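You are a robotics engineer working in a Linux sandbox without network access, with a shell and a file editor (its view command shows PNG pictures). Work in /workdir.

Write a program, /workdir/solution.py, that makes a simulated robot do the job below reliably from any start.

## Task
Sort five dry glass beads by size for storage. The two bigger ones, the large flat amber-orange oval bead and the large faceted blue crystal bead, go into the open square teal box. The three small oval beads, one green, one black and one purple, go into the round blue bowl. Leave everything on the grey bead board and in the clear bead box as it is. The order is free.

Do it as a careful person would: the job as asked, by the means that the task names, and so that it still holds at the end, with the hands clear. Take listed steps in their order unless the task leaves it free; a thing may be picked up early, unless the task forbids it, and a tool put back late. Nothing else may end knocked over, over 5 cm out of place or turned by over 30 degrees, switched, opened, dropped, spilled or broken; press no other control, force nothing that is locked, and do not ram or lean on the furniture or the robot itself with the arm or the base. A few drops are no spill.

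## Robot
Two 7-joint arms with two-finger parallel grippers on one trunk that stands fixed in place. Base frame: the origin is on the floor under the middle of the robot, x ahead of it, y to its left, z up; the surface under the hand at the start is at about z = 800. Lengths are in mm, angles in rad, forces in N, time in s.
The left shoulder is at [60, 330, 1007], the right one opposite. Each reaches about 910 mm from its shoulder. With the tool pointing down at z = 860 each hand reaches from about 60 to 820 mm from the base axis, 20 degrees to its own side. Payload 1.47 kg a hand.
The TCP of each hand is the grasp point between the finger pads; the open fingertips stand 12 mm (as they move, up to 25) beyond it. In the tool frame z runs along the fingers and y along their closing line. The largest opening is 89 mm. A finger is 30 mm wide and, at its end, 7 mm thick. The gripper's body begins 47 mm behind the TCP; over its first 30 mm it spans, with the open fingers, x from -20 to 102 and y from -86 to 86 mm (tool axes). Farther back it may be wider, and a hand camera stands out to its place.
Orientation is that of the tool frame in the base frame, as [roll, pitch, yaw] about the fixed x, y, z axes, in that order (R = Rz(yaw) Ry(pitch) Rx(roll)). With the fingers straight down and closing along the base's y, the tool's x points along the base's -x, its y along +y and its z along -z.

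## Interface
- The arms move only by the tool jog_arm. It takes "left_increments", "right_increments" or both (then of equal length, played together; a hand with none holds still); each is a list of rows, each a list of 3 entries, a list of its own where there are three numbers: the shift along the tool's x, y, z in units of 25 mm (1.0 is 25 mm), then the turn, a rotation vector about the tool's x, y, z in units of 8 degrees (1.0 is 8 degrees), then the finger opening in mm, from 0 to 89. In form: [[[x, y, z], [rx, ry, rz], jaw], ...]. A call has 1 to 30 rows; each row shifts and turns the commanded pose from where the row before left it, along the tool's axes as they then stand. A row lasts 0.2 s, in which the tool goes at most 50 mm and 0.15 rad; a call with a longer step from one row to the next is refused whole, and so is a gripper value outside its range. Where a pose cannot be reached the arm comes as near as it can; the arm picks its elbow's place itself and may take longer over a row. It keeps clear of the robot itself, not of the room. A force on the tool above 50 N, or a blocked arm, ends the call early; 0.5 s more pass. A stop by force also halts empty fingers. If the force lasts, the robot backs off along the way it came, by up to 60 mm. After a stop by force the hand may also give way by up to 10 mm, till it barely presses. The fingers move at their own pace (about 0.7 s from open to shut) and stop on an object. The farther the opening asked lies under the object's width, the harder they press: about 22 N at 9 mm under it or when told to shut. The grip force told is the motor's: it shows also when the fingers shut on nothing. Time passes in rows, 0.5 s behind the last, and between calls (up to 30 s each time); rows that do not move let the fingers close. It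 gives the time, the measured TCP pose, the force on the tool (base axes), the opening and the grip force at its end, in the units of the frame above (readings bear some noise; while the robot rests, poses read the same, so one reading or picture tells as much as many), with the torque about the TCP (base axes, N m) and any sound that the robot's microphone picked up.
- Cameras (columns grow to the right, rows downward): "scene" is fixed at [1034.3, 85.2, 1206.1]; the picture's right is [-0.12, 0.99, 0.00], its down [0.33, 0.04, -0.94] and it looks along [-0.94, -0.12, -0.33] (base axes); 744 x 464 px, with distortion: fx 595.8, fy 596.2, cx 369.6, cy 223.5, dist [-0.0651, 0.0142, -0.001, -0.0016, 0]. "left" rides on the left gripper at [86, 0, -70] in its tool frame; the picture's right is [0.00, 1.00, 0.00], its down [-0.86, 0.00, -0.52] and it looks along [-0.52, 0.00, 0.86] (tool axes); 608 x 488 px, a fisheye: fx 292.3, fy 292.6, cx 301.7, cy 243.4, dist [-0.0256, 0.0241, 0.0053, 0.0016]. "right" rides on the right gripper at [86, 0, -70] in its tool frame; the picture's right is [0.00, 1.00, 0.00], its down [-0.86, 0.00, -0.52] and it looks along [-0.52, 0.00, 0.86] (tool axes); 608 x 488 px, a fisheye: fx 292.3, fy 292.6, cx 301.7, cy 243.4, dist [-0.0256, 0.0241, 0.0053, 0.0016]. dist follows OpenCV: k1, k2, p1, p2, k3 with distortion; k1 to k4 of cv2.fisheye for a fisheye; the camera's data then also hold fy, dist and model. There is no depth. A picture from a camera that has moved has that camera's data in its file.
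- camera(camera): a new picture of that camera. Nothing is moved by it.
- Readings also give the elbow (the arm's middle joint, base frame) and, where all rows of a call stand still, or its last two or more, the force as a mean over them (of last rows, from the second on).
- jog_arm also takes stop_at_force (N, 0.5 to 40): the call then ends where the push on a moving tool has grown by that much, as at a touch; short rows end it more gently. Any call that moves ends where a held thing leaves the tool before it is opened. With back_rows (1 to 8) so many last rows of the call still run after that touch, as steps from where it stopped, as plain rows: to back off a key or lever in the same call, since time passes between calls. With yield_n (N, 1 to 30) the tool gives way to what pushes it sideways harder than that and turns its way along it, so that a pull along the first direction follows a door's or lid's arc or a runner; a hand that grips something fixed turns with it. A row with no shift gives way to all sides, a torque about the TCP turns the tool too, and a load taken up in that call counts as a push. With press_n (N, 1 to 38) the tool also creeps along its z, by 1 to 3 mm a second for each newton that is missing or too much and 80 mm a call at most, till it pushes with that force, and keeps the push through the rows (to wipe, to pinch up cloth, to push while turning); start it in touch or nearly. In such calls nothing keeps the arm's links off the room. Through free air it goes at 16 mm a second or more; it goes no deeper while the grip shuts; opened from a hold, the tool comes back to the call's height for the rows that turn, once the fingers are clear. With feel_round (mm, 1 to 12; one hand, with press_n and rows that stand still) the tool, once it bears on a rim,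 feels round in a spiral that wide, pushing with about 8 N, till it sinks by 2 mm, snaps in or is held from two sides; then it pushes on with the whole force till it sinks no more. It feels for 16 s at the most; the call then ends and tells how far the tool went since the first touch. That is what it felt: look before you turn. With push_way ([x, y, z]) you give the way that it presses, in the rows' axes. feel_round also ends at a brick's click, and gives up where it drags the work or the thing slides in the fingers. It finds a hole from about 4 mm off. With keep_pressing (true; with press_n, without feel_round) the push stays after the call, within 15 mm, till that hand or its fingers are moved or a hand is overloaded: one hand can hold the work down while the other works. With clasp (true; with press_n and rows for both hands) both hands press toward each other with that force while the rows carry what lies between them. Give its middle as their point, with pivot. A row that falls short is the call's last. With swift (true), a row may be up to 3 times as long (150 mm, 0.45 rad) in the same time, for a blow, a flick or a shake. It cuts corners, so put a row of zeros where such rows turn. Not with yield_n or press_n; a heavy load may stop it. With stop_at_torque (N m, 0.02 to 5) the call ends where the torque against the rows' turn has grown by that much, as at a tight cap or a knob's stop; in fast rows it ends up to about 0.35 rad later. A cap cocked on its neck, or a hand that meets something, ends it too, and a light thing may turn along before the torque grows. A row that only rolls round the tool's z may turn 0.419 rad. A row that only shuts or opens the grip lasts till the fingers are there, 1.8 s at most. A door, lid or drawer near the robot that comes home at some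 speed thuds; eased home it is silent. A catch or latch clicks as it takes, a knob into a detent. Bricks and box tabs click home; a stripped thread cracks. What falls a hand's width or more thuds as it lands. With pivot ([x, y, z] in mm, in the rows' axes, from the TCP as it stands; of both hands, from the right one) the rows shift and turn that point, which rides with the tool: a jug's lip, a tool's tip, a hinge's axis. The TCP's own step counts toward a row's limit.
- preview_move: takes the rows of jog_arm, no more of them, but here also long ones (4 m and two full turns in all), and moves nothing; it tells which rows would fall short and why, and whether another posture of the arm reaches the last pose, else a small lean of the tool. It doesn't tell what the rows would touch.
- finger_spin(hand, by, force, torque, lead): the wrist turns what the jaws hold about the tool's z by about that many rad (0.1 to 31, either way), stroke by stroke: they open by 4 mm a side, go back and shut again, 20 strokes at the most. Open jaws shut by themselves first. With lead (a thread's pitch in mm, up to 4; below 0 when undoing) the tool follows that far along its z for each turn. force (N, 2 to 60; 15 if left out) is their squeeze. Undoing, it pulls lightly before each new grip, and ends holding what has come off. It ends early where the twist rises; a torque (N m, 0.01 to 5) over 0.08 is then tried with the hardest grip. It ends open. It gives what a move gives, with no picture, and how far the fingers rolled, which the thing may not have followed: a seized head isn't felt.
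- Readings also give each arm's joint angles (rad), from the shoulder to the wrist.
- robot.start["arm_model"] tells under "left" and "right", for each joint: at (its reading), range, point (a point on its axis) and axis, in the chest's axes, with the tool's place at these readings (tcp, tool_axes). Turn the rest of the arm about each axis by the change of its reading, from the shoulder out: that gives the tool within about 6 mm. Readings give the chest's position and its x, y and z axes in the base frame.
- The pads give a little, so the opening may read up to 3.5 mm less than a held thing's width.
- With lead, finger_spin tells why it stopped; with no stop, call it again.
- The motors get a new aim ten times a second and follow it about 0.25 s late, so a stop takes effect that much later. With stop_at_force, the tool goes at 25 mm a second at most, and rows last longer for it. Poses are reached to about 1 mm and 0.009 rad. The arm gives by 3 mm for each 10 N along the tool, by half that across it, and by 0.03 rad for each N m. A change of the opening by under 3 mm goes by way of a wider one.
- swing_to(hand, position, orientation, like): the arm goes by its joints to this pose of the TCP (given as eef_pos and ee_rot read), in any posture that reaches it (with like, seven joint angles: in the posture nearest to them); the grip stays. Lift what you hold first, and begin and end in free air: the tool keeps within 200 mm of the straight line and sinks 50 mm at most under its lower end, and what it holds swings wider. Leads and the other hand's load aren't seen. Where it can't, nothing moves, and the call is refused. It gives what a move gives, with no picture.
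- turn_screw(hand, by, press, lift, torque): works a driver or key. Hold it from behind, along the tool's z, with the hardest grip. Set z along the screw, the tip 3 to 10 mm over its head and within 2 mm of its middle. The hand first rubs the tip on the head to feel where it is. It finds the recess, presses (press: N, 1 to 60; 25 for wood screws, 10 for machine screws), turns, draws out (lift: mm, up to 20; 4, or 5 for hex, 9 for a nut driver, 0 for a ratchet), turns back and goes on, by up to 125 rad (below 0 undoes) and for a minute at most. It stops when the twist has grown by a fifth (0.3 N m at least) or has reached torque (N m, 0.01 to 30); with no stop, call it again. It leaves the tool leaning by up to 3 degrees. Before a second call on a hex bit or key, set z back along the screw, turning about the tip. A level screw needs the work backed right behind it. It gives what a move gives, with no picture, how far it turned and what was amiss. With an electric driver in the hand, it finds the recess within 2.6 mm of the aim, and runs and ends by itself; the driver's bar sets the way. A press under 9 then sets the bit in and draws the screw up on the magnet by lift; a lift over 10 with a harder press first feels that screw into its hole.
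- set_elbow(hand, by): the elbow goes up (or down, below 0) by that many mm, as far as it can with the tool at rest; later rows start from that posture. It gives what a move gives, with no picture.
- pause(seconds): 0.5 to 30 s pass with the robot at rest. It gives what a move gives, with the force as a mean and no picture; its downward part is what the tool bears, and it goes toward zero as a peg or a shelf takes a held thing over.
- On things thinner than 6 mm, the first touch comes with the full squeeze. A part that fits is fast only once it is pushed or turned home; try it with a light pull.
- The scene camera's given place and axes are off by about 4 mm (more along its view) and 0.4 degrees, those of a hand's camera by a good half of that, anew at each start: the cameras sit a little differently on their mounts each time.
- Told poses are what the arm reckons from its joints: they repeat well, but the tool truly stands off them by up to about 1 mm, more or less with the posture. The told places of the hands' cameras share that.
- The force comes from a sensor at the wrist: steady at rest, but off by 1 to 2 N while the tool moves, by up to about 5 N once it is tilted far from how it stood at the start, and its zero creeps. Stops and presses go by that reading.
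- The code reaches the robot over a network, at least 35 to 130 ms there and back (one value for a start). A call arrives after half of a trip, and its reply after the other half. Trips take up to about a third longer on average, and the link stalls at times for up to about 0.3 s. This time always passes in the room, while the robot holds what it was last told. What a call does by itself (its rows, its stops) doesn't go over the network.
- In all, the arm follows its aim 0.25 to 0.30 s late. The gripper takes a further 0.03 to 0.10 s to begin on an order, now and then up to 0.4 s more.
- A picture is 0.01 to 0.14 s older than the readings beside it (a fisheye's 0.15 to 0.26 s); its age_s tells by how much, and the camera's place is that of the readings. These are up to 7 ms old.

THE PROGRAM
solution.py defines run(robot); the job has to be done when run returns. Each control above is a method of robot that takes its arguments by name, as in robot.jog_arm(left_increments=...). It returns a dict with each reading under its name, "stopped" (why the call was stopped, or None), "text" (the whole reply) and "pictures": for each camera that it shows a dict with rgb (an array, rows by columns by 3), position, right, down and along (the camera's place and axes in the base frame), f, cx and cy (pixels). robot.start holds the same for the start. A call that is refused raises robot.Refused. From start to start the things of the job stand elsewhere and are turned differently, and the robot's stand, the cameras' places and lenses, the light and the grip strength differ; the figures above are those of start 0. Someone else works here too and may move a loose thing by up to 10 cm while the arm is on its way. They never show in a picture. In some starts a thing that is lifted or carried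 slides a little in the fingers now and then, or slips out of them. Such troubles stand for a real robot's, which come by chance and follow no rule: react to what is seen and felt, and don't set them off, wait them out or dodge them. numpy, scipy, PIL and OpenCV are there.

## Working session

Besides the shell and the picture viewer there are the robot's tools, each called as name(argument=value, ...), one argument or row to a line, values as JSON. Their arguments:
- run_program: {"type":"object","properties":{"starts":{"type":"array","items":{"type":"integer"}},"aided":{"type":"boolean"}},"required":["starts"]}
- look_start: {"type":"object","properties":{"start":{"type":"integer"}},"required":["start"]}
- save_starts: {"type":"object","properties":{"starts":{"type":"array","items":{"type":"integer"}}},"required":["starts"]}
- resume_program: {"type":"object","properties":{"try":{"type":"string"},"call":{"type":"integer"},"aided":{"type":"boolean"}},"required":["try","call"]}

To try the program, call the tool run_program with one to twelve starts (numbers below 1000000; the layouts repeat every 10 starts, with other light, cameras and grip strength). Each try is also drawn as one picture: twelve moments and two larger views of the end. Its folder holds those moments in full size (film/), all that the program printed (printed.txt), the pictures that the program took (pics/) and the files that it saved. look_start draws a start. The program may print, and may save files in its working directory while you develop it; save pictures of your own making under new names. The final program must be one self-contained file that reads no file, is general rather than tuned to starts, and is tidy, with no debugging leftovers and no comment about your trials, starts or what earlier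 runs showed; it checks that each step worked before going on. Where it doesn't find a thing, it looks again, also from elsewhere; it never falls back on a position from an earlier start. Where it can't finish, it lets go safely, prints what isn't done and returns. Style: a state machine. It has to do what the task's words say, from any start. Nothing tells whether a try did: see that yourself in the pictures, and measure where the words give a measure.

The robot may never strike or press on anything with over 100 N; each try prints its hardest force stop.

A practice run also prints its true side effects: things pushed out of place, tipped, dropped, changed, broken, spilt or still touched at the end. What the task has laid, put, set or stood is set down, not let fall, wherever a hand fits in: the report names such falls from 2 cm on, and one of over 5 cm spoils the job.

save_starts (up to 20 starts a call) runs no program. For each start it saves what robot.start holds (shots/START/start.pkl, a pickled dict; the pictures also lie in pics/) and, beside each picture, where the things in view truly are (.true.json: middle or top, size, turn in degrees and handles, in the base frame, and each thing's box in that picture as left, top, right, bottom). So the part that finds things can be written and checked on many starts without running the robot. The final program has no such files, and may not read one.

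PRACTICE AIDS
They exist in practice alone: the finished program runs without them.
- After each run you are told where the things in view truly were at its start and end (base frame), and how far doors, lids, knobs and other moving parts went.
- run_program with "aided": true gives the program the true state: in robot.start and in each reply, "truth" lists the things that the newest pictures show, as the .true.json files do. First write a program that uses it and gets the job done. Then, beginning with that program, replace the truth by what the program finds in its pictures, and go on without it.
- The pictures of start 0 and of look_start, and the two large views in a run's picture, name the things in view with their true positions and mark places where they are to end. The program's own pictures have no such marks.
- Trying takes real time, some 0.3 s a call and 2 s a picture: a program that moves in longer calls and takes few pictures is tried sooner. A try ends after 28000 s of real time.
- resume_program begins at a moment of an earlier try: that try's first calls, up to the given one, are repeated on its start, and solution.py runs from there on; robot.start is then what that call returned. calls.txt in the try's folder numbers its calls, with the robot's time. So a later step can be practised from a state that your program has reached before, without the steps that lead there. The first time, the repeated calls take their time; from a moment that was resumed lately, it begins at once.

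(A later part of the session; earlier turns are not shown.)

```bash
cd /workdir && sed -n 1,420p core.py
```

```text
"""Sorts five glass beads by size: the two big ones into the teal box, the three small ones into the blue bowl.

A state machine (Sorter) works through the beads one by one. All places come from the hand cameras,
whose pictures are laid flat on level planes; heights are confirmed by a light touch.
Lengths are in mm and angles in rad. A height is taken from the table top, a z from the floor.
"""
import math
from collections import Counter
from dataclasses import dataclass, replace
from enum import Enum, auto

import cv2
import numpy as np
from scipy import ndimage
from scipy.spatial.transform import Rotation

TABLE = 800.0
AREA_MIDDLE, AREA_HALF = np.array([480.0, 0.0]), np.array([320.0, 560.0])  # what is searched
BOWL_RADIUS, BOX_HALF = 49.5, 39.5
RIM = {"bowl": 41.0, "box": 32.0}
FLOOR = {"table": 0.0, "bowl": 7.0, "box": 3.5}

CAMERA_MOUNT = np.array([86.0, 0.0, -70.0])
CAMERA_AXES = np.array([[0.0, 1.0, 0.0], [-0.855, 0.0, -0.518], [-0.518, 0.0, 0.855]])
OPEN = 89.0
SURVEY_Z, SEARCH_Z, HOVER_Z, CARRY_Z = 1020.0, 940.0, 900.0, 874.0
TOUCH_FORCE = 2.5
MAX_TRIES = 8
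PUSH, MAX_PUSHES = 20.0, 2  # how far and how often a vessel may be slid away from a bead


# ---------------------------------------------------------------- things and geometry

@dataclass(frozen=True)
class Kind:
    """A bead: the size of its glass, the radius of all of it, and its tint (log G/R, log B/G)."""
    name: str
    goal: str
    length: float
    width: float
    height: float
    radius: float
    tint: tuple
    wired: bool = False  # a thin wire hoop stands out from it


KINDS = (
    Kind("green", "bowl", 14, 12, 10, 7, (0.68, -0.25)),
    Kind("black", "bowl", 14, 12, 10, 7, (0.0, 0.0)),
    Kind("purple", "bowl", 14, 12, 10, 7, (-0.42, 0.70)),
    Kind("amber", "box", 27, 21, 9, 13, (-0.73, -0.53)),
    Kind("crystal", "box", 17, 12, 12, 19, (0.27, 0.27), wired=True),
)


@dataclass
class Bead:
    kind: Kind
    xy: np.ndarray
    angle: float
    place: str
    score: float


@dataclass
class Vessel:
    name: str
    xy: np.ndarray
    angle: float
    score: float

    @property
    def half(self):
        return BOWL_RADIUS if self.name == "bowl" else BOX_HALF

    def spread(self, xy):
        """Distance from the middle, 1 at the rim."""
        if self.name == "bowl":
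            return distance(xy, self.xy) / self.half
        return np.abs((xy - self.xy) @ turn(self.angle)).max(axis=-1) / self.half

    def gap(self, xy):
        return (self.spread(xy) - 1) * self.half

    def relief(self, xy):
        """Height of the vessel's surface, 0 beside it."""
        spread, floor, rim = self.spread(xy), FLOOR[self.name], RIM[self.name]
        wall = np.minimum(spread / 0.95, 1.0) ** 4.5 if self.name == "bowl" else spread > 0.95
        return np.where(spread < 1.02, floor + (rim - floor) * wall, 0.0)


def turn(angle):
    c, s = math.cos(angle), math.sin(angle)
    return np.array([[c, -s], [s, c]])


def ahead(heading):
    return turn(heading)[:, 0]


def distance(a, b):
    return np.linalg.norm(np.subtract(a, b), axis=-1)


def ramp(value, zero, one):
    return np.clip((value - zero) / (one - zero), 0.0, 1.0)


def lattice(half, cell):
    return np.stack(np.meshgrid(*[np.arange(-h, h + cell / 2, cell) for h in half], indexing="ij"), -1)


def fingertip(opening):
    """How far the fingertips stand beyond the TCP; they swing on links as they shut."""
    return math.sqrt(55.0 ** 2 - (opening / 2 - 9.0) ** 2) - 30.0


def finger_underside(opening, margin):
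    """Points under both fingers, along and across the hand, and their heights over the fingertips."""
    points = lattice((15 + margin, opening / 2 + 26 + margin), 2.0).reshape(-1, 2)
    outward = np.abs(points[:, 1]) - opening / 2 - margin
    return points, np.select([outward <= 7, outward <= 16], [0.0, 8.0], 20.0 + 0.8 * outward)


# ---------------------------------------------------------------- pictures

def ring(inner, outer):
    n = math.ceil(outer)
    radius = np.hypot(*np.mgrid[-n:n + 1, -n:n + 1])
    return ((radius >= inner) & (radius <= outer)).astype(np.uint8)


def peak(values):
    return np.unravel_index(np.argmax(values), values.shape)


def mean_over(values, valid, kernel):
    """Mean of the valid values under a sliding kernel, and the share of the kernel that is valid."""
    kernel = kernel.astype(np.float32) / kernel.sum()
    share, total = (cv2.filter2D(m.astype(np.float32), -1, kernel, borderType=cv2.BORDER_CONSTANT)
                    for m in (valid, values * valid))
    return total / np.maximum(share, 0.05), share


@dataclass
class Plan:
    """A picture laid flat on a level plane: tints a and b, log brightness, and the place of each cell."""
    a: np.ndarray
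    b: np.ndarray
    light: np.ndarray
    valid: np.ndarray
    xy: np.ndarray
    cell: float


class View:
    """A picture of a hand's fisheye camera, with its colours taken relative to the pale table."""

    def __init__(self, picture, opening, mount_error):
        self.lens = picture
        self.mount_error = mount_error
        axes = np.array([picture[key] for key in ("right", "down", "along")], float)
        self.position = np.asarray(picture["position"], float) + mount_error[:3] @ axes
        self.axes = Rotation.from_rotvec(mount_error[3:] @ axes).apply(axes)
        self.altitude = self.position[2] - TABLE
        rgb = cv2.GaussianBlur(np.asarray(picture["rgb"], np.float32), (0, 0), 0.6) + 4.0
        self.unhidden = self._unhidden(rgb.shape[:2], opening)
        self.rgb = rgb / self._table_colour(rgb)

    def _pixels(self, rays):
        x, y, z = np.moveaxis(rays, -1, 0)
        radius = np.hypot(x, y) + 1e-9
        theta = np.arctan2(radius, z)
        k, t2 = self.lens["dist"], theta ** 2
        scale = theta * (1 + t2 * (k[0] + t2 * (k[1] + t2 * (k[2] + t2 * k[3])))) / radius
        return self.lens["cx"] + self.lens["f"] * scale * x, self.lens["cy"] + self.lens["fy"] * scale * y

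    def _unhidden(self, shape, opening):
        """The pixels that are neither behind the hand's own gripper nor outside the lens."""
        rows, cols = np.indices(shape)
        mask = (np.hypot(cols - self.lens["cx"], rows - self.lens["cy"]) < 1.06 * self.lens["f"]).astype(np.uint8)
        pad, tip = opening / 2, fingertip(opening)
        blocks = [((-40, 40), (-70, 70), (-60, -41))]
        for side in (-1, 1):
            blocks.append(((-18, 18), (side * (pad - 3), side * (pad + 15)), (tip - 45, tip + 2)))
            blocks.append(((-18, 18), (side * (pad - 4), side * (pad + 48)), (-60, tip - 36)))
        if opening < 29:
            blocks.append(((-18, 18), (-pad, pad), (-60, tip + 2)))
        for block in blocks:
            points = np.stack(np.meshgrid(*[np.linspace(*span, 6) for span in block]), -1).reshape(-1, 3)
            outline = np.stack(self._pixels((points - CAMERA_MOUNT) @ CAMERA_AXES.T), -1).astype(np.int32)
            cv2.fillConvexPoly(mask, cv2.convexHull(outline), 0)
        return mask

    def _table_colour(self, rgb):
        """The colour that the lit table has, or would have, at each pixel."""
        small, seen = rgb[::4, ::4], self.unhidden[::4, ::4] > 0
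        level = small.mean(axis=2)
        bright = seen & (level > 0.6 * np.percentile(level[seen], 90))
        pale = bright & (np.ptp(np.log(small), axis=2) < 0.5)
        overall = np.median(small[pale if pale.any() else bright], axis=0)
        ratio = np.log(small / overall)
        pale = (pale & (np.ptp(ratio, axis=2) < 0.25) & (ratio.mean(axis=2) > -0.3)).astype(np.float32)
        total = cv2.GaussianBlur(small * pale[..., None], (0, 0), 10) + 0.03 * overall
        local = total / (cv2.GaussianBlur(pale, (0, 0), 10) + 0.03)[..., None]
        return cv2.resize(local.astype(np.float32), rgb.shape[1::-1])

    def slant(self, xy, height=0.0):
        """How far the line of sight to these places runs sideways for each mm that it sinks."""
        return (xy - self.position[:2]) / (self.altitude - height)

    def grain(self, xy):
        """The length on the table that one pixel covers at these places."""
        return self.altitude * (1 + np.sum(self.slant(xy) ** 2, axis=-1)) / self.lens["f"]

    def plan(self, middle, half, height, cell, angle=0.0):
        xy = lattice(np.broadcast_to(half, 2), cell) @ turn(angle).T + middle
        rays = np.dstack([xy - self.position[:2], np.full(xy.shape[:2], height - self.altitude)])
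        u, v = (p.astype(np.float32) for p in self._pixels(rays @ self.axes.T))
        rgb = cv2.remap(self.rgb, u, v, cv2.INTER_LINEAR, borderMode=cv2.BORDER_REPLICATE)
        red, green, blue = np.moveaxis(np.log(rgb), -1, 0)
        valid = (cv2.remap(self.unhidden, u, v, cv2.INTER_NEAREST) > 0) & (self.grain(xy) < 3.2)
        return Plan(green - red, blue - green, (red + green + blue) / 3, valid, xy, cell)

    def overview(self, height, cell):
        """A plan of as much of the searched area as this view can show."""
        low = np.maximum(self.position[:2] - 2 * self.altitude, AREA_MIDDLE - AREA_HALF)
        high = np.minimum(self.position[:2] + 2 * self.altitude, AREA_MIDDLE + AREA_HALF)
        return self.plan((low + high) / 2, np.maximum((high - low) / 2, 60), height, cell)

    def covered(self, xy, height, vessel):
        """Which of these places lie behind the vessel."""
        foot = 0.75 if vessel.name == "bowl" else 1.0
        slant = self.slant(xy, height)
        return np.any([vessel.spread(xy - slant * (RIM[vessel.name] * k - height)) < 0.03 + foot + (1 - foot) * k
                       for k in (0.2, 0.6, 1.0)], axis=0)


# ---------------------------------------------------------------- finding the vessels

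def find_bowl(view):
    """In the plane of its rim the bowl is a light blue disc."""
    def blue(plan):
        return ramp(plan.a, 0.06, 0.18) * ramp(plan.a, 0.62, 0.48) * ramp(plan.b - 0.45 * plan.a, 0.12, 0.04)

    plan = view.overview(RIM["bowl"], 2.0)
    inside, share = mean_over(blue(plan), plan.valid, ring(0, BOWL_RADIUS / 2))
    around, _ = mean_over(blue(plan), plan.valid, ring(BOWL_RADIUS / 2 + 1, BOWL_RADIUS / 2 + 6))
    rough = (inside - around) * (share > 0.4)
    middle = plan.xy[peak(rough)]

    plan = view.plan(middle, 72, RIM["bowl"], 1.0)
    inside, share = mean_over(blue(plan), plan.valid, ring(BOWL_RADIUS - 5, BOWL_RADIUS))
    around, _ = mean_over(blue(plan), plan.valid, ring(BOWL_RADIUS, BOWL_RADIUS + 5))
    fine = (inside - around) * (distance(plan.xy, middle) < 15)
    score = min(1.25 * rough.max(), 1.6 * fine.max()) * ramp(share[peak(fine)], 0.3, 0.6)
    return Vessel("bowl", plan.xy[peak(fine)], 0.0, float(score))


def fit_box(view, middle, reach, angle, cell):
    """The square with this angle near this place that is most like the box's rim, and the evidence for it.

    The rim is a teal edge with white inside; more teal lies outside only where the wall faces the camera.
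    """
    plan = view.plan(middle, reach + BOX_HALF + 8, RIM["box"], cell, angle)
    half, near, far = (round(d / cell) for d in (BOX_HALF, 1.5, 4.0))
    teal = np.clip(plan.a / 0.35, 0.0, 1.0)
    valid = cv2.erode(plan.valid.astype(np.uint8), np.ones((2 * far + 1, 2 * far + 1), np.uint8))
    wall = -RIM["box"] * view.slant(plan.xy) @ turn(angle)
    total, shown, weakest = 0.0, [0.0, 0.0], 0.4
    for axis in (0, 1):
        line = np.expand_dims(np.ones(2 * half - 3), axis)
        step = np.maximum(*[np.abs(np.roll(plan.light, k, axis) - plan.light) for k in (near, -near)])
        for out in (1, -1):
            inside, just_inside, just_outside, outside = (np.roll(teal, out * k, axis) for k in (far, near, -near, -far))
            rim = np.clip(1.75 * (np.maximum(teal, just_outside) - just_inside), -1, 1)
            facing = out * wall[..., axis]
            wrong = inside + outside * ramp(facing, 2, 0) + 0.5 * (1 - outside) * ramp(facing, 4, 8)
            response = 0.6 * ramp(step, 0.03, 0.3) + rim - wrong
            side, share = (np.roll(m, -out * half, axis) for m in mean_over(response, valid, line))
            total, shown[axis] = total + side * share, shown[axis] + share
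            weakest = np.minimum(weakest, np.where(share > 0.4, side, 1.0))
    evidence = total - 0.25 * sum(shown) + weakest
    best = peak(np.where(np.abs((plan.xy - middle) @ turn(angle)).max(axis=-1) <= reach, evidence, -9))
    shown = [share[best] for share in shown]
    score = (total[best] / max(sum(shown), 2.0) + 0.5 * weakest[best]) * ramp(min(shown), 0.15, 0.4)
    return evidence[best], Vessel("box", plan.xy[best], angle, float(score))


def find_box(view):
    """Fits the box's rim wherever some teal shows."""
    def best_of(fits):
        return max(fits, key=lambda fit: fit[0])[1]

    plan = view.overview(RIM["box"], 2.0)
    teal = ramp(plan.a, 0.25, 0.45) * ramp(np.abs(plan.b), 0.2, 0.1) * ramp(plan.b - 0.2 * plan.a, 0.04, -0.02)
    amount = cv2.filter2D((teal * plan.valid).astype(np.float32), -1, ring(0, 25).astype(np.float32))
    fits = [(0.0, Vessel("box", AREA_MIDDLE, 0.0, 0.0))]
    for _ in range(3):
        if amount.max() < 3:
            break
        middle = plan.xy[peak(amount)]
        amount[distance(plan.xy, middle) < 110] = 0
        rough = best_of(fit_box(view, middle, 85, angle, 1.5) for angle in np.radians(range(0, 90, 4)))
        fits += [fit_box(view, rough.xy, 6, rough.angle + d, 0.75) for d in np.radians(range(-4, 5))]
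    return best_of(fits)


# ---------------------------------------------------------------- finding the beads

def bare_table(plan):
    """The large, smooth and pale stretches of a plan, with holes of a bead's size filled."""
    light = cv2.GaussianBlur(plan.light, (0, 0), 1.0 / plan.cell)
    slope = np.hypot(*np.gradient(light, plan.cell))
    plain = plan.valid & (light > -0.5) & (np.hypot(plan.a, plan.b) < 0.2) & (slope < 0.035)
    plain = cv2.morphologyEx(plain.astype(np.uint8), cv2.MORPH_OPEN, ring(0, 3 / plan.cell))

    def patches_over(mask, area):
        labels, _ = ndimage.label(mask)
        return (np.bincount(labels.ravel()) * plan.cell ** 2 > area)[labels] & (labels > 0)

    return ~patches_over(~patches_over(plain, 9000), 1500)


def likeness(plan, kind):
    """How much each cell looks like the glass of this bead: 0 for its ground, about 1 for the bead."""
    if kind.name == "black":
        darker = cv2.morphologyEx(plan.light, cv2.MORPH_CLOSE, ring(0, 11 / plan.cell)) - plan.light
        darkness = np.minimum(ramp(-plan.light, 0.7, 1.7), ramp(darker, 0.0, 0.5))
        return 1.2 * darkness * ramp(np.hypot(plan.a, plan.b), 0.45, 0.2)
    a, b = kind.tint
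    strength = (plan.a * a + plan.b * b) / (a * a + b * b)
    aside = np.abs(plan.a * b - plan.b * a) / (a * a + b * b)
    strictness = {"green": 1.8, "crystal": 1.2}.get(kind.name, 0.6)
    return np.clip(strength - strictness * aside, 0.0, 1.2) * ramp(-plan.light, 0.15, 0.45)


def blackness(plan, patch, xy, place):
    """Tells a black bead from a shadow or a dark corner: it is darker than what lies all round it."""
    light = np.median(plan.light[patch])
    around = np.abs(distance(plan.xy, xy) - 12) < 2
    least, usual = np.percentile(plan.light[around], (20, 50)) - light
    if place == "bowl":
        return ramp(-light, 1.25, 1.55) * ramp(usual, 0.1, 0.35) * ramp(np.median(plan.a[patch]), 0.32, 0.2)
    return ramp(-light, 0.95, 1.3) * ramp(least, 0.25, 0.65)


def measure_bead(view, kind, near, place):
    """Measures the patch of this bead's colour at a place; the score falls where its shape is wrong."""
    height = FLOOR[place] + kind.height / 2
    plan = view.plan(near, kind.length / 2 + 14, height, 0.5)
    like = cv2.GaussianBlur(likeness(plan, kind), (0, 0), 1.0)
    core = distance(plan.xy, near) < 0.3 * kind.width
    level = np.percentile(like[core], 70)
    patch = like > (0.6 if kind.name == "black" else 0.5) * level
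    if kind.wired:
        patch = ndimage.binary_closing(patch, ring(0, 5))  # the wire shines across the glass
    labels, _ = ndimage.label(ndimage.binary_opening(ndimage.binary_fill_holes(patch), ring(0, 3)))
    if not labels[core].any():
        return Bead(kind, near, 0.0, place, 0.0)
    patch = labels == np.bincount(labels[core & (labels > 0)]).argmax()
    hull = cv2.convexHull(cv2.findNonZero(patch.astype(np.uint8)))
    whole = cv2.fillConvexPoly(np.zeros(patch.shape, np.uint8), hull, 1) > 0
    xy = plan.xy[whole].mean(axis=0)

    # Seen at a slant the bead's height stretches its outline, and blur shrinks it.
    slant, blur = view.slant(xy, height), 2.5 * view.grain(xy)
    values, vectors = np.linalg.eigh(np.cov(plan.xy[whole].T) - np.outer(slant, slant) * kind.height ** 2 / 16)
    width, length = 4 * np.sqrt(np.maximum(values, 0.01))
    misfit = max(kind.width - width - blur, kind.length - length - blur, width - kind.width, length - kind.length)
    score = min(level * (1 + blur / 10), 1.0) * ramp(misfit / kind.width, 0.7, 0.3)
    score *= ramp(patch.sum() / whole.sum(), 0.5, 0.75) * (plan.valid[whole].mean() > 0.9)
    if kind.name == "black":
        score *= blackness(plan, patch, xy, place)
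    return Bead(kind, xy, math.atan2(vectors[1, 1], vectors[0, 1]), place, float(score))


def spot_beads(view, plan, where, place, kinds):
    """All that looks like one of these beads among the cells marked in `where`."""
    found = []
    for kind in sorted(kinds, key=lambda kind: kind.name == "black"):
        like = likeness(plan, kind)
        edge = kind.length / 2 + 3
        inside, share = mean_over(like, plan.valid, ring(0, 0.4 * kind.width / plan.cell))
        around, _ = mean_over(like, plan.valid, ring(edge / plan.cell, (edge + 5) / plan.cell))
        contrast = (inside - around) * (share > 0.9) * where * (1 + view.grain(plan.xy) / 2)
        for _ in range(8):
            if contrast.max() < 0.25:
                break
            near = plan.xy[peak(contrast)]
            bead = measure_bead(view, kind, near, place)
            bead.score *= min(1.0, float(contrast.max()) / 0.6)
            contrast[distance(plan.xy, near) < kind.width] = 0
            if bead.score > 0.4 and all(distance(bead.xy, other.xy) > 7 for other in found):
                found.append(bead)
    return found


def beads_in(view, vessel, kinds):
    height = FLOOR[vessel.name] + 5
    plan = view.plan(vessel.xy, 70, height, 1.0)
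    at_rim = plan.xy - view.slant(plan.xy, height) * (RIM[vessel.name] - height)
    where = (vessel.relief(plan.xy) < 18) & (vessel.spread(plan.xy) < 0.92) & (vessel.spread(at_rim) < 0.95)
    return spot_beads(view, plan, where, vessel.name, kinds)


def beads_on_table(view, vessels, ground):
    """Only what lies on bare table or in a vessel's shade counts, never what is on a board or tray."""
    plan = view.overview(5.0, 1.0)
    where = ground.share_around(plan.xy) > 0.55
    for vessel in vessels:
        where |= (vessel.spread(plan.xy) < 1.9) & (ground.share_around(plan.xy) > 0.02)
    for vessel in vessels:
        where &= ~view.covered(plan.xy, 5.0, vessel)
    return spot_beads(view, plan, where, "table", KINDS)


class Ground:
    """A map of where any picture so far has shown bare table."""
    CELL = 2.0
```

```bash
cd /workdir && cat runs/011_start25/trace.txt | cut -c1-200 | sed -n '251,420p'
```

```text
STATE search amber left 
  191 l t=400.7 [684.0, 11.7, 936.3] yaw -2.91 w 88.8 g 0.1 q -2.6 -1.1 2.7 0.5 0.4 1.6 -2.5 F -0.2  
  192 l t=401.6 [683.9, 11.4, 936.8] yaw -2.937 w 88.8 g 0.1 q -2.6 -1.1 2.8 0.4 0.3 1.6 -2.5 F 0.2  
  193 LOOK l amber@table(629,66) s1.00 e3.1; black@bowl(588,-65) s0.54 e4.2; bowl(582,-49) s1.21 e3.3; box(670,-34) s0.60 e275.2
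STATE choose amber left 
  194 l t=407.3 [379.6, 401.4, 1019.8] yaw -2.646 w 88.8 g 0.1 q -2.4 0.7 2.4 2.3 -0.5 1.4 -2.4 F -0.2  
  195 r t=410.2 [421.7, -191.0, 1019.5] yaw 3.138 w 88.8 g 0.1 q 0.6 -0.3 -0.2 2.2 -0.1 1.3 -2.7 F 0.0  
  196 SWING r t=415.0 [422.0, -191.4, 1019.6] [-3.138, 0.0, 3.138] [-2.096, 0.372, 2.557, 2.192, -0.215, 1.272, -2.581] [52.1, -401.0, 1296.2] None
STATE aim amber right 
  197 r t=418.1 [629.2, 66.9, 900.7] yaw -3.057 w 39.3 g 0.1 q -2.3 -1.0 2.7 0.8 0.4 1.4 -2.8 F 0.2  
  198 LOOK r amber@table(630,69) s1.00 e0.5; black@bowl(589,-59) s0.76 e4.8; bowl(584,-42) s1.13 e4.1
  199 r t=421.0 [629.5, 68.6, 873.1] yaw -3.057 w 39.3 g 0.1 q -2.3 -1.0 2.7 0.9 0.4 1.4 -2.8 F -0.5  
  200 LOOK r amber@table(626,68) s1.00 e4.5; black@bowl(587,-58) s0.45 e4.4; bowl(578,-42) s0.88 e7.6
  201 r t=423.5 [625.3, 68.1, 873.7] yaw -3.047 w 39.3 g 0.1 q -2.3 -1.0 2.6 0.9 0.4 1.3 -2.8 F -0.3  
  202 LOOK r amber@table(629,69) s1.00 e1.0; black@bowl(588,-58) s0.45 e4.3; bowl(584,-42) s1.12 e3.6
STATE grasp amber right Spot(xy=array([628.99667203,  69.10459781]), heading=np.float64(0.08726646259971647), opening=39, height=0.0)
  203 r t=426.1 [629.4, 68.7, 874.4] yaw -3.056 w 39.3 g 0.1 q -2.3 -1.0 2.6 0.9 0.4 1.4 -2.8 F -0.1  
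  204 r t=429.2 [629.6, 69.1, 833.4] yaw -3.056 w 39.3 g 0.1 q -2.3 -1.0 2.6 0.9 0.4 1.3 -2.8 F -0.2  
  205 r t=432.2 [629.0, 69.4, 822.5] yaw -3.056 w 39.3 g 0.1 q -2.3 -1.0 2.7 1.0 0.4 1.2 -2.8 F 0.7 stopped in row 10 (right hand): TOUCH; the commanded 
  206 r t=433.1 [629.5, 69.2, 824.4] yaw -3.056 w 39.3 g 0.1 q -2.3 -1.0 2.7 1.0 0.4 1.2 -2.8 F -0.1  
  207 r t=434.8 [629.6, 69.4, 824.7] yaw -3.056 w 25.5 g 28.1 q -2.3 -1.0 2.7 1.0 0.4 1.2 -2.8 F 0.4  
  208 r t=436.4 [629.5, 69.0, 874.0] yaw -3.056 w 25.5 g 27.7 q -2.3 -1.0 2.7 0.9 0.4 1.3 -2.8 F -0.2  
STATE carry amber right 
  209 r t=437.8 [619.8, 17.7, 874.6] yaw -3.093 w 25.5 g 27.6 q -2.3 -0.8 2.6 1.2 0.4 1.2 -2.8 F 0.1  
  210 r t=439.1 [661.7, -13.2, 873.7] yaw -3.11 w 35.1 g 0.2 q -2.4 -0.9 2.6 1.1 0.4 1.3 -2.9 F 0.4  
  211 r t=440.9 [661.9, -13.7, 873.6] yaw -3.11 w 0.0 g 21.2 q -2.4 -0.9 2.6 1.1 0.4 1.3 -2.9 F 0.0  
  DROPPED amber
STATE choose amber right 
STATE search amber right 
  212 r t=442.4 [687.7, -19.5, 940.5] yaw 2.966 w 88.8 g 0.1 q -2.6 -1.2 2.6 0.3 0.5 1.7 -2.6 F -0.2  
  213 LOOK r amber@box(642,-42) s0.71 e8.6; black@bowl(589,-59) s0.73 e3.7; bowl(582,-44) s1.18 e2.5; box(671,-30) s0.57 e273.8
STATE choose amber right 
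STATE check amber right 
  214 r t=445.8 [696.5, -32.6, 899.8] yaw 2.969 w 88.8 g 0.0 q -2.5 -1.1 2.5 0.6 0.5 1.5 -2.7 F 0.1  
  215 LOOK r bowl(583,-45) s1.16 e1.7
  216 r t=450.5 [671.5, -56.2, 900.2] yaw 1.567 w 88.8 g 0.2 q -2.3 -0.9 2.3 1.1 0.7 1.4 -1.4 F -0.2  
  217 LOOK r bowl(585,-44) s1.14 e2.0
  218 r t=454.7 [645.4, -34.3, 899.8] yaw 0.171 w 88.8 g 0.0 q -2.1 -1.0 2.1 1.2 0.8 1.4 -0.1 F 0.0  
  219 LOOK r black@bowl(587,-60) s1.00 e2.4; bowl(586,-45) s0.99 e2.0; purple@table(585,-114) s1.00 e1.4
STATE choose amber right 
STATE search amber right 
  220 r t=461.3 [667.0, -46.5, 938.4] yaw 2.971 w 88.8 g 0.1 q -2.4 -0.9 2.5 1.0 0.5 1.4 -2.8 F 0.1  
  221 LOOK r black@bowl(589,-61) s0.68 e3.3; bowl(583,-46) s1.14 e1.1; purple@table(584,-115) s1.00 e0.9
  222 r t=466.6 [637.3, -68.4, 1020.9] yaw 1.396 w 88.8 g 0.1 q -2.2 -0.8 2.2 1.0 0.6 1.6 -1.2 F 0.0  
  223 LOOK r amber@table(640,-45) s1.00 e5.8; black@bowl(590,-61) s0.50 e4.1; bowl(584,-46) s1.20 e0.0; box(424,91) s1.20 e1.9; purple@table(585,-115) s1.00 e0.6
STATE choose amber right 
STATE aim amber right 
  224 r t=471.0 [638.6, -44.1, 899.5] yaw 1.834 w 38.7 g 0.1 q -2.2 -0.8 2.3 1.3 0.6 1.3 -1.7 F -0.4  
  225 LOOK r amber@table(638,-42) s1.00 e6.0; bowl(583,-44) s1.07 e2.2
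  226 r t=473.9 [638.6, -41.9, 874.7] yaw 1.92 w 38.7 g 0.1 q -2.2 -0.9 2.3 1.3 0.6 1.2 -1.8 F 0.2  
  227 LOOK r amber@table(640,-42) s1.00 e7.2; bowl(584,-44) s1.02 e2.3
STATE make_room amber right 
  228 r t=477.1 [634.8, -94.8, 873.8] yaw 2.358 w 29.7 g 0.1 q -2.2 -0.8 2.3 1.5 0.6 1.2 -2.3 F 0.3  
  229 r t=478.2 [635.1, -95.2, 867.8] yaw 2.356 w 29.7 g 0.0 q -2.2 -0.8 2.3 1.5 0.6 1.2 -2.3 F -0.1  
  230 r t=480.8 [635.0, -95.2, 853.1] yaw 2.356 w 29.7 g 0.1 q -2.2 -0.8 2.4 1.5 0.6 1.1 -2.3 F 0.2  
  231 r t=483.5 [614.9, -75.0, 853.9] yaw 2.357 w 29.7 g 0.1 q -2.1 -0.7 2.4 1.5 0.6 1.1 -2.2 F -0.1  
  232 r t=484.8 [618.5, -79.2, 852.5] yaw 2.356 w 29.7 g 0.0 q -2.1 -0.7 2.4 1.5 0.6 1.1 -2.3 F 0.2  
  233 r t=485.9 [618.0, -79.0, 874.6] yaw 2.356 w 29.7 g 0.1 q -2.1 -0.7 2.3 1.5 0.6 1.1 -2.3 F 0.0  
  234 r t=487.0 [603.5, -61.3, 900.3] yaw 2.355 w 88.5 g 0.1 q -2.1 -0.7 2.3 1.5 0.5 1.2 -2.2 F 0.0  
  235 LOOK r bowl(570,-29) s1.09 e1.9; purple@table(584,-114) s1.00 e1.5
STATE choose amber right 
STATE aim amber right 
  236 r t=490.2 [646.6, -47.4, 899.7] yaw 2.531 w 38.7 g 0.0 q -2.2 -0.8 2.4 1.2 0.6 1.3 -2.4 F 0.3  
  237 LOOK r amber@table(640,-44) s1.00 e6.4; bowl(572,-29) s1.11 e1.3; purple@table(585,-114) s1.00 e1.1
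  238 r t=493.5 [643.3, -44.7, 873.9] yaw 2.793 w 38.7 g 0.0 q -2.3 -0.8 2.5 1.3 0.5 1.2 -2.6 F 0.2  
  239 LOOK r bowl(571,-29) s1.00 e2.0; purple@table(585,-115) s1.00 e0.1
STATE choose amber right 
STATE search amber right 
  240 r t=496.6 [665.4, -48.6, 940.3] yaw 2.967 w 88.8 g 0.1 q -2.4 -0.8 2.5 1.0 0.5 1.4 -2.7 F 0.2  
  241 LOOK r amber@table(637,-45) s1.00 e3.4; bowl(571,-30) s1.15 e1.1; purple@table(584,-115) s1.00 e0.7
STATE choose amber right 
STATE aim amber right 
  242 r t=500.8 [646.1, -44.5, 900.8] yaw -3.054 w 39.3 g 0.0 q -2.3 -0.8 2.5 1.2 0.4 1.3 -3.0 F 0.1  
  243 LOOK r amber@table(640,-45) s1.00 e6.2; bowl(572,-30) s1.08 e0.2; purple@table(585,-114) s1.00 e0.7
  244 r t=505.6 [645.7, -49.8, 873.8] yaw 2.533 w 39.3 g 0.1 q -2.2 -0.8 2.4 1.3 0.6 1.2 -2.4 F 0.2  
  245 LOOK r amber@table(641,-44) s0.96 e7.6; bowl(571,-28) s1.05 e2.4; box(581,60) s0.79 e158.5; purple@table(584,-114) s1.00 e0.8
STATE grasp amber right Spot(xy=array([641.32909125, -44.08444616]), heading=np.float64(-0.2617993877991494), opening=39, height=0.0)
  246 r t=508.7 [641.6, -43.6, 873.7] yaw 2.883 w 39.3 g 0.1 q -2.3 -0.8 2.5 1.3 0.5 1.2 -2.7 F 0.2  
  247 r t=511.6 [641.7, -43.4, 838.5] yaw 2.881 w 39.3 g 0.2 q -2.3 -0.9 2.5 1.3 0.5 1.1 -2.7 F 0.7 stopped in row 11 (right hand): TOUCH; the commanded 
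STATE choose amber right 
STATE aim amber right 
  248 r t=513.0 [641.8, -43.9, 874.8] yaw 2.881 w 39.3 g 0.0 q -2.2 -0.8 2.5 1.3 0.5 1.2 -2.7 F 0.2  
  249 r t=514.7 [646.7, -49.7, 898.4] yaw 2.355 w 39.3 g 0.0 q -2.2 -0.8 2.4 1.2 0.6 1.3 -2.2 F 0.1  
  250 LOOK r amber@table(639,-45) s1.00 e5.0; bowl(572,-29) s1.10 e0.7; purple@table(585,-115) s1.00 e0.4
  251 r t=518.1 [644.7, -50.5, 874.5] yaw 2.443 w 39.3 g 0.0 q -2.2 -0.9 2.4 1.3 0.6 1.2 -2.3 F 0.1  
  252 LOOK r amber@table(640,-44) s1.00 e6.6; bowl(571,-29) s1.00 e1.3; box(582,60) s0.78 e159.4; purple@table(584,-114) s1.00 e1.3
STATE grasp amber right Spot(xy=array([646.71292178, -48.17700412]), heading=np.float64(-0.6108652381980153), opening=39, height=0.0)
  253 r t=520.7 [646.8, -47.5, 874.0] yaw 2.529 w 39.3 g 0.0 q -2.2 -0.8 2.4 1.3 0.6 1.2 -2.4 F 0.3  
  254 r t=523.5 [646.9, -47.7, 838.6] yaw 2.527 w 39.3 g 0.0 q -2.2 -0.9 2.4 1.3 0.6 1.2 -2.4 F 0.4 stopped in row 11 (right hand): TOUCH; the commanded 
STATE choose amber right 
STATE aim amber right 
  255 r t=525.1 [646.9, -48.2, 874.6] yaw 2.527 w 39.3 g 0.0 q -2.2 -0.8 2.4 1.3 0.6 1.2 -2.4 F -0.1  
  256 r t=526.8 [644.0, -43.5, 900.1] yaw -3.138 w 39.3 g 0.0 q -2.3 -0.8 2.5 1.2 0.5 1.3 -2.9 F 0.0  
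  257 LOOK r amber@table(641,-45) s0.94 e6.7; bowl(572,-30) s1.09 e0.5; purple@table(584,-114) s1.00 e0.8
  258 r t=529.8 [644.7, -44.4, 873.4] yaw -3.14 w 39.3 g 0.1 q -2.3 -0.8 2.5 1.3 0.5 1.2 -2.9 F -0.1  
  259 LOOK r amber@table(643,-53) s0.69 e11.3; bowl(570,-30) s1.03 e1.9; purple@table(585,-114) s1.00 e0.9
  260 r t=532.5 [643.1, -52.9, 874.0] yaw -3.141 w 39.3 g 0.2 q -2.3 -0.8 2.5 1.3 0.5 1.2 -2.9 F 0.0  
  261 LOOK r amber@table(643,-51) s0.68 e9.8; bowl(570,-31) s1.03 e1.8; purple@table(585,-114) s1.00 e0.8
STATE grasp amber right Spot(xy=array([646.65618696, -50.23651734]), heading=np.float64(0.08726646259971647), opening=39, height=0.0)
  262 r t=534.7 [646.7, -50.4, 873.4] yaw -3.06 w 39.3 g 0.0 q -2.3 -0.8 2.5 1.3 0.5 1.2 -3.0 F 0.2  
  263 r t=537.6 [647.1, -49.9, 838.3] yaw -3.058 w 39.3 g 0.0 q -2.3 -0.8 2.5 1.3 0.5 1.1 -3.0 F 0.3 stopped in row 11 (right hand): TOUCH; the commanded 
STATE choose amber right 
  264 r t=538.9 [647.1, -49.9, 873.7] yaw -3.058 w 39.3 g 0.1 q -2.3 -0.8 2.5 1.3 0.5 1.2 -3.0 F -0.1  
  265 r t=542.5 [379.0, -400.8, 1019.8] yaw 2.639 w 88.5 g 0.1 q -2.4 0.8 2.4 2.3 -0.5 1.4 -2.4 F 0.1  
  266 l t=544.7 [421.0, 189.5, 1020.0] yaw 3.141 w 88.8 g 0.0 q -2.0 0.4 2.5 2.2 -0.2 1.3 -2.6 F -0.1  
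  267 SWING l t=549.0 [421.5, 189.5, 1019.5] [3.135, -0.002, 3.141] [0.775, -0.321, -0.351, 2.194, -0.12, 1.258, -2.663] [40.1, 375.1, 1300.9] None
STATE aim crystal left 
  268 l t=552.5 [629.7, 277.4, 900.3] yaw -1.571 w 47.7 g 0.2 q 0.5 0.5 -0.5 1.7 0.3 1.0 -1.7 F 0.2  
  269 LOOK l crystal@table(628,279) s1.00 e4.1
  270 l t=554.5 [627.8, 279.3, 874.0] yaw -1.485 w 47.7 g 0.1 q 0.5 0.5 -0.5 1.7 0.3 1.0 -1.6 F -0.1  
  271 LOOK l crystal@table(628,278) s1.00 e3.9
STATE grasp crystal left Spot(xy=array([628.1560644 , 278.38901522]), heading=np.float64(1.6580627893946132), opening=48, height=0.0)
  272 l t=556.2 [627.6, 278.2, 874.1] yaw -1.485 w 47.7 g 0.1 q 0.5 0.5 -0.5 1.7 0.3 1.0 -1.6 F -0.1  
  273 l t=559.1 [627.5, 278.5, 830.4] yaw -1.485 w 47.7 g 0.0 q 0.5 0.5 -0.5 1.8 0.3 0.9 -1.6 F 0.1  
  274 l t=561.4 [628.0, 278.2, 823.1] yaw -1.485 w 47.7 g 0.1 q 0.5 0.6 -0.5 1.8 0.3 0.9 -1.6 F 0.5 stopped in row 7 (left hand): TOUCH; the commanded p 
  275 l t=562.2 [627.9, 278.3, 826.5] yaw -1.485 w 47.7 g 0.0 q 0.5 0.6 -0.5 1.8 0.3 0.9 -1.6 F -0.1  
  276 l t=563.7 [627.9, 278.3, 826.5] yaw -1.485 w 28.5 g 0.2 q 0.5 0.6 -0.5 1.8 0.3 0.9 -1.6 F 0.0  
  277 l t=565.0 [627.9, 278.3, 826.5] yaw -1.485 w 24.3 g 0.1 q 0.5 0.6 -0.5 1.8 0.3 0.9 -1.6 F 0.0  
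  278 l t=566.2 [627.9, 278.3, 826.5] yaw -1.485 w 20.7 g 0.2 q 0.5 0.6 -0.5 1.8 0.3 0.9 -1.6 F 0.0  
  279 l t=567.5 [627.9, 278.3, 826.5] yaw -1.485 w 20.4 g 7.5 q 0.5 0.6 -0.5 1.8 0.3 0.9 -1.6 F 0.1  
  280 l t=569.2 [627.9, 278.7, 874.3] yaw -1.485 w 20.4 g 7.4 q 0.5 0.5 -0.5 1.7 0.3 1.0 -1.6 F -0.1  
STATE carry crystal left 
  281 l t=570.4 [620.4, 245.3, 873.9] yaw -1.492 w 30.9 g 0.1 q 0.6 0.5 -0.5 1.8 0.2 1.0 -1.5 F -0.1  
  282 l t=571.8 [620.3, 245.1, 873.9] yaw -1.492 w 17.7 g 0.0 q 0.6 0.5 -0.5 1.8 0.2 1.0 -1.5 F 0.0  
  DROPPED crystal
STATE choose crystal left 
STATE search crystal left 
  283 l t=574.9 [645.6, 249.5, 940.2] yaw -2.971 w 88.8 g 0.0 q 0.3 0.4 -0.3 1.6 0.1 1.2 -2.9 F 0.1  
  284 LOOK l amber@table(637,-44) s1.00 e3.4; crystal@table(598,245) s1.00 e5.4
STATE choose crystal left 
STATE aim crystal left 
  285 l t=579.3 [597.7, 245.5, 898.8] yaw -1.482 w 48.3 g 0.0 q 0.6 0.3 -0.5 1.8 0.2 1.0 -1.5 F 0.1  
  286 LOOK l crystal@table(598,242) s1.00 e2.9
  287 l t=581.8 [598.7, 242.5, 874.6] yaw -1.484 w 48.3 g 0.0 q 0.6 0.4 -0.5 1.9 0.2 0.9 -1.5 F 0.1  
  288 LOOK l crystal@table(598,244) s1.00 e4.3
STATE grasp crystal left Spot(xy=array([598.42736969, 244.02122197]), heading=np.float64(1.6580627893946132), opening=48, height=0.0)
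  289 l t=584.1 [597.7, 243.6, 872.8] yaw -1.484 w 48.3 g 0.1 q 0.6 0.4 -0.5 1.9 0.2 0.9 -1.5 F 0.2  
  290 l t=587.0 [598.2, 243.9, 832.5] yaw -1.484 w 48.3 g 0.0 q 0.6 0.5 -0.5 1.9 0.3 0.8 -1.5 F 0.1  
  291 l t=589.4 [598.1, 244.1, 823.5] yaw -1.483 w 48.3 g 0.0 q 0.6 0.5 -0.5 1.9 0.3 0.8 -1.5 F 0.3 stopped in row 9 (left hand): TOUCH; the commanded p 
  292 l t=590.2 [597.9, 244.1, 826.3] yaw -1.484 w 48.3 g 0.1 q 0.6 0.5 -0.5 1.9 0.3 0.8 -1.5 F 0.2  
  293 l t=591.7 [597.9, 244.1, 826.3] yaw -1.484 w 28.5 g 0.1 q 0.6 0.5 -0.5 1.9 0.3 0.8 -1.5 F 0.2  
  294 l t=593.0 [597.9, 244.1, 826.3] yaw -1.484 w 24.3 g 0.1 q 0.6 0.5 -0.5 1.9 0.3 0.8 -1.5 F 0.1  
  295 l t=594.2 [597.9, 244.1, 826.3] yaw -1.484 w 20.4 g 0.0 q 0.6 0.5 -0.5 1.9 0.3 0.8 -1.5 F 0.0  
  296 l t=595.5 [597.9, 244.1, 826.4] yaw -1.484 w 20.4 g 6.9 q 0.6 0.5 -0.5 1.9 0.3 0.8 -1.5 F 0.3  
  297 l t=597.2 [598.2, 244.5, 873.6] yaw -1.484 w 20.4 g 8.1 q 0.6 0.4 -0.5 1.9 0.2 0.9 -1.5 F 0.0  
STATE carry crystal left 
  298 l t=598.9 [590.0, 161.4, 874.5] yaw -1.525 w 20.4 g 7.8 q 0.7 0.4 -0.4 1.8 0.2 1.0 -1.4 F 0.3  
  299 l t=600.6 [582.2, 80.4, 873.5] yaw -1.571 w 20.4 g 7.7 q 0.8 0.5 -0.4 1.7 0.2 1.0 -1.3 F 0.0  
STATE line_up crystal left 
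  300 LOOK l bowl(571,-31) s0.87 e1.3; box(422,92) s1.21 e3.8
  301 l t=604.5 [431.0, 80.5, 874.2] yaw -0.876 w 20.4 g 7.6 q 1.0 0.1 -0.4 2.3 0.0 0.8 -0.3 F -0.2  
  302 LOOK l box(424,93) s1.61 e1.9
  303 l t=606.5 [432.3, 82.0, 873.9] yaw -0.904 w 20.4 g 8.0 q 1.0 0.1 -0.4 2.3 0.0 0.8 -0.3 F -0.2  
STATE set_down crystal left Spot(xy=array([432.78306635,  81.48945054]), heading=np.float64(2.234021442552742), opening=26.4, height=np.float64(5.0))
  304 l t=608.8 [433.1, 82.3, 843.9] yaw -0.904 w 20.4 g 7.8 q 1.0 0.1 -0.4 2.3 0.1 0.7 -0.4 F -0.1  
  305 l t=611.2 [432.8, 82.6, 830.5] yaw -0.902 w 20.4 g 7.6 q 1.0 0.2 -0.4 2.3 0.1 0.7 -0.4 F 1.6  
  306 l t=612.7 [432.8, 82.6, 830.6] yaw -0.904 w 26.4 g 0.2 q 1.0 0.2 -0.4 2.3 0.1 0.7 -0.4 F 0.0  
  307 l t=614.5 [433.1, 81.9, 882.4] yaw -0.904 w 26.4 g 0.0 q 1.0 0.0 -0.4 2.3 0.0 0.8 -0.3 F -0.1  
STATE check crystal left 
  308 l t=616.1 [407.7, 113.0, 899.2] yaw -0.902 w 88.8 g 0.1 q 1.0 -0.1 -0.4 2.4 -0.1 0.9 -0.3 F 0.0  
  309 LOOK l box(425,91) s1.51 e1.5; crystal@box(431,83) s1.00 e3.9
STATE choose crystal left 
STATE verify crystal left 
  310 l t=618.4 [408.7, 112.3, 900.5] yaw -0.904 w 88.8 g 0.1 q 1.0 -0.1 -0.4 2.4 -0.1 0.9 -0.3 F 0.0  
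  311 LOOK l box(424,91) s1.52 e1.7; crystal@box(431,83) s1.00 e3.9
  312 l t=623.1 [381.0, 400.0, 1019.1] yaw -2.642 w 88.8 g 0.0 q 1.0 -0.9 -0.8 2.3 -0.6 1.5 -2.2 F -0.2  
  313 r t=625.9 [420.7, -189.7, 1020.3] yaw -3.14 w 88.5 g 0.0 q -2.0 0.4 2.5 2.2 -0.3 1.3 -2.5 F 0.0  
  314 SWING r t=631.2 [421.0, -189.2, 1020.3] [-3.141, 0.002, -3.136] [0.864, -0.34, -0.428, 2.197, -0.147, 1.258, -2.644] [42.0, -383.9, 1299.0] None
  315 r t=634.2 [597.0, -31.7, 900.9] yaw -3.136 w 88.5 g 0.0 q 0.8 0.6 -0.4 1.5 0.2 1.1 -2.8 F 0.3  
  316 LOOK r black@bowl(577,-45) s0.48 e4.2; bowl(572,-29) s1.15 e0.8; purple@table(586,-115) s1.00 e1.1
```

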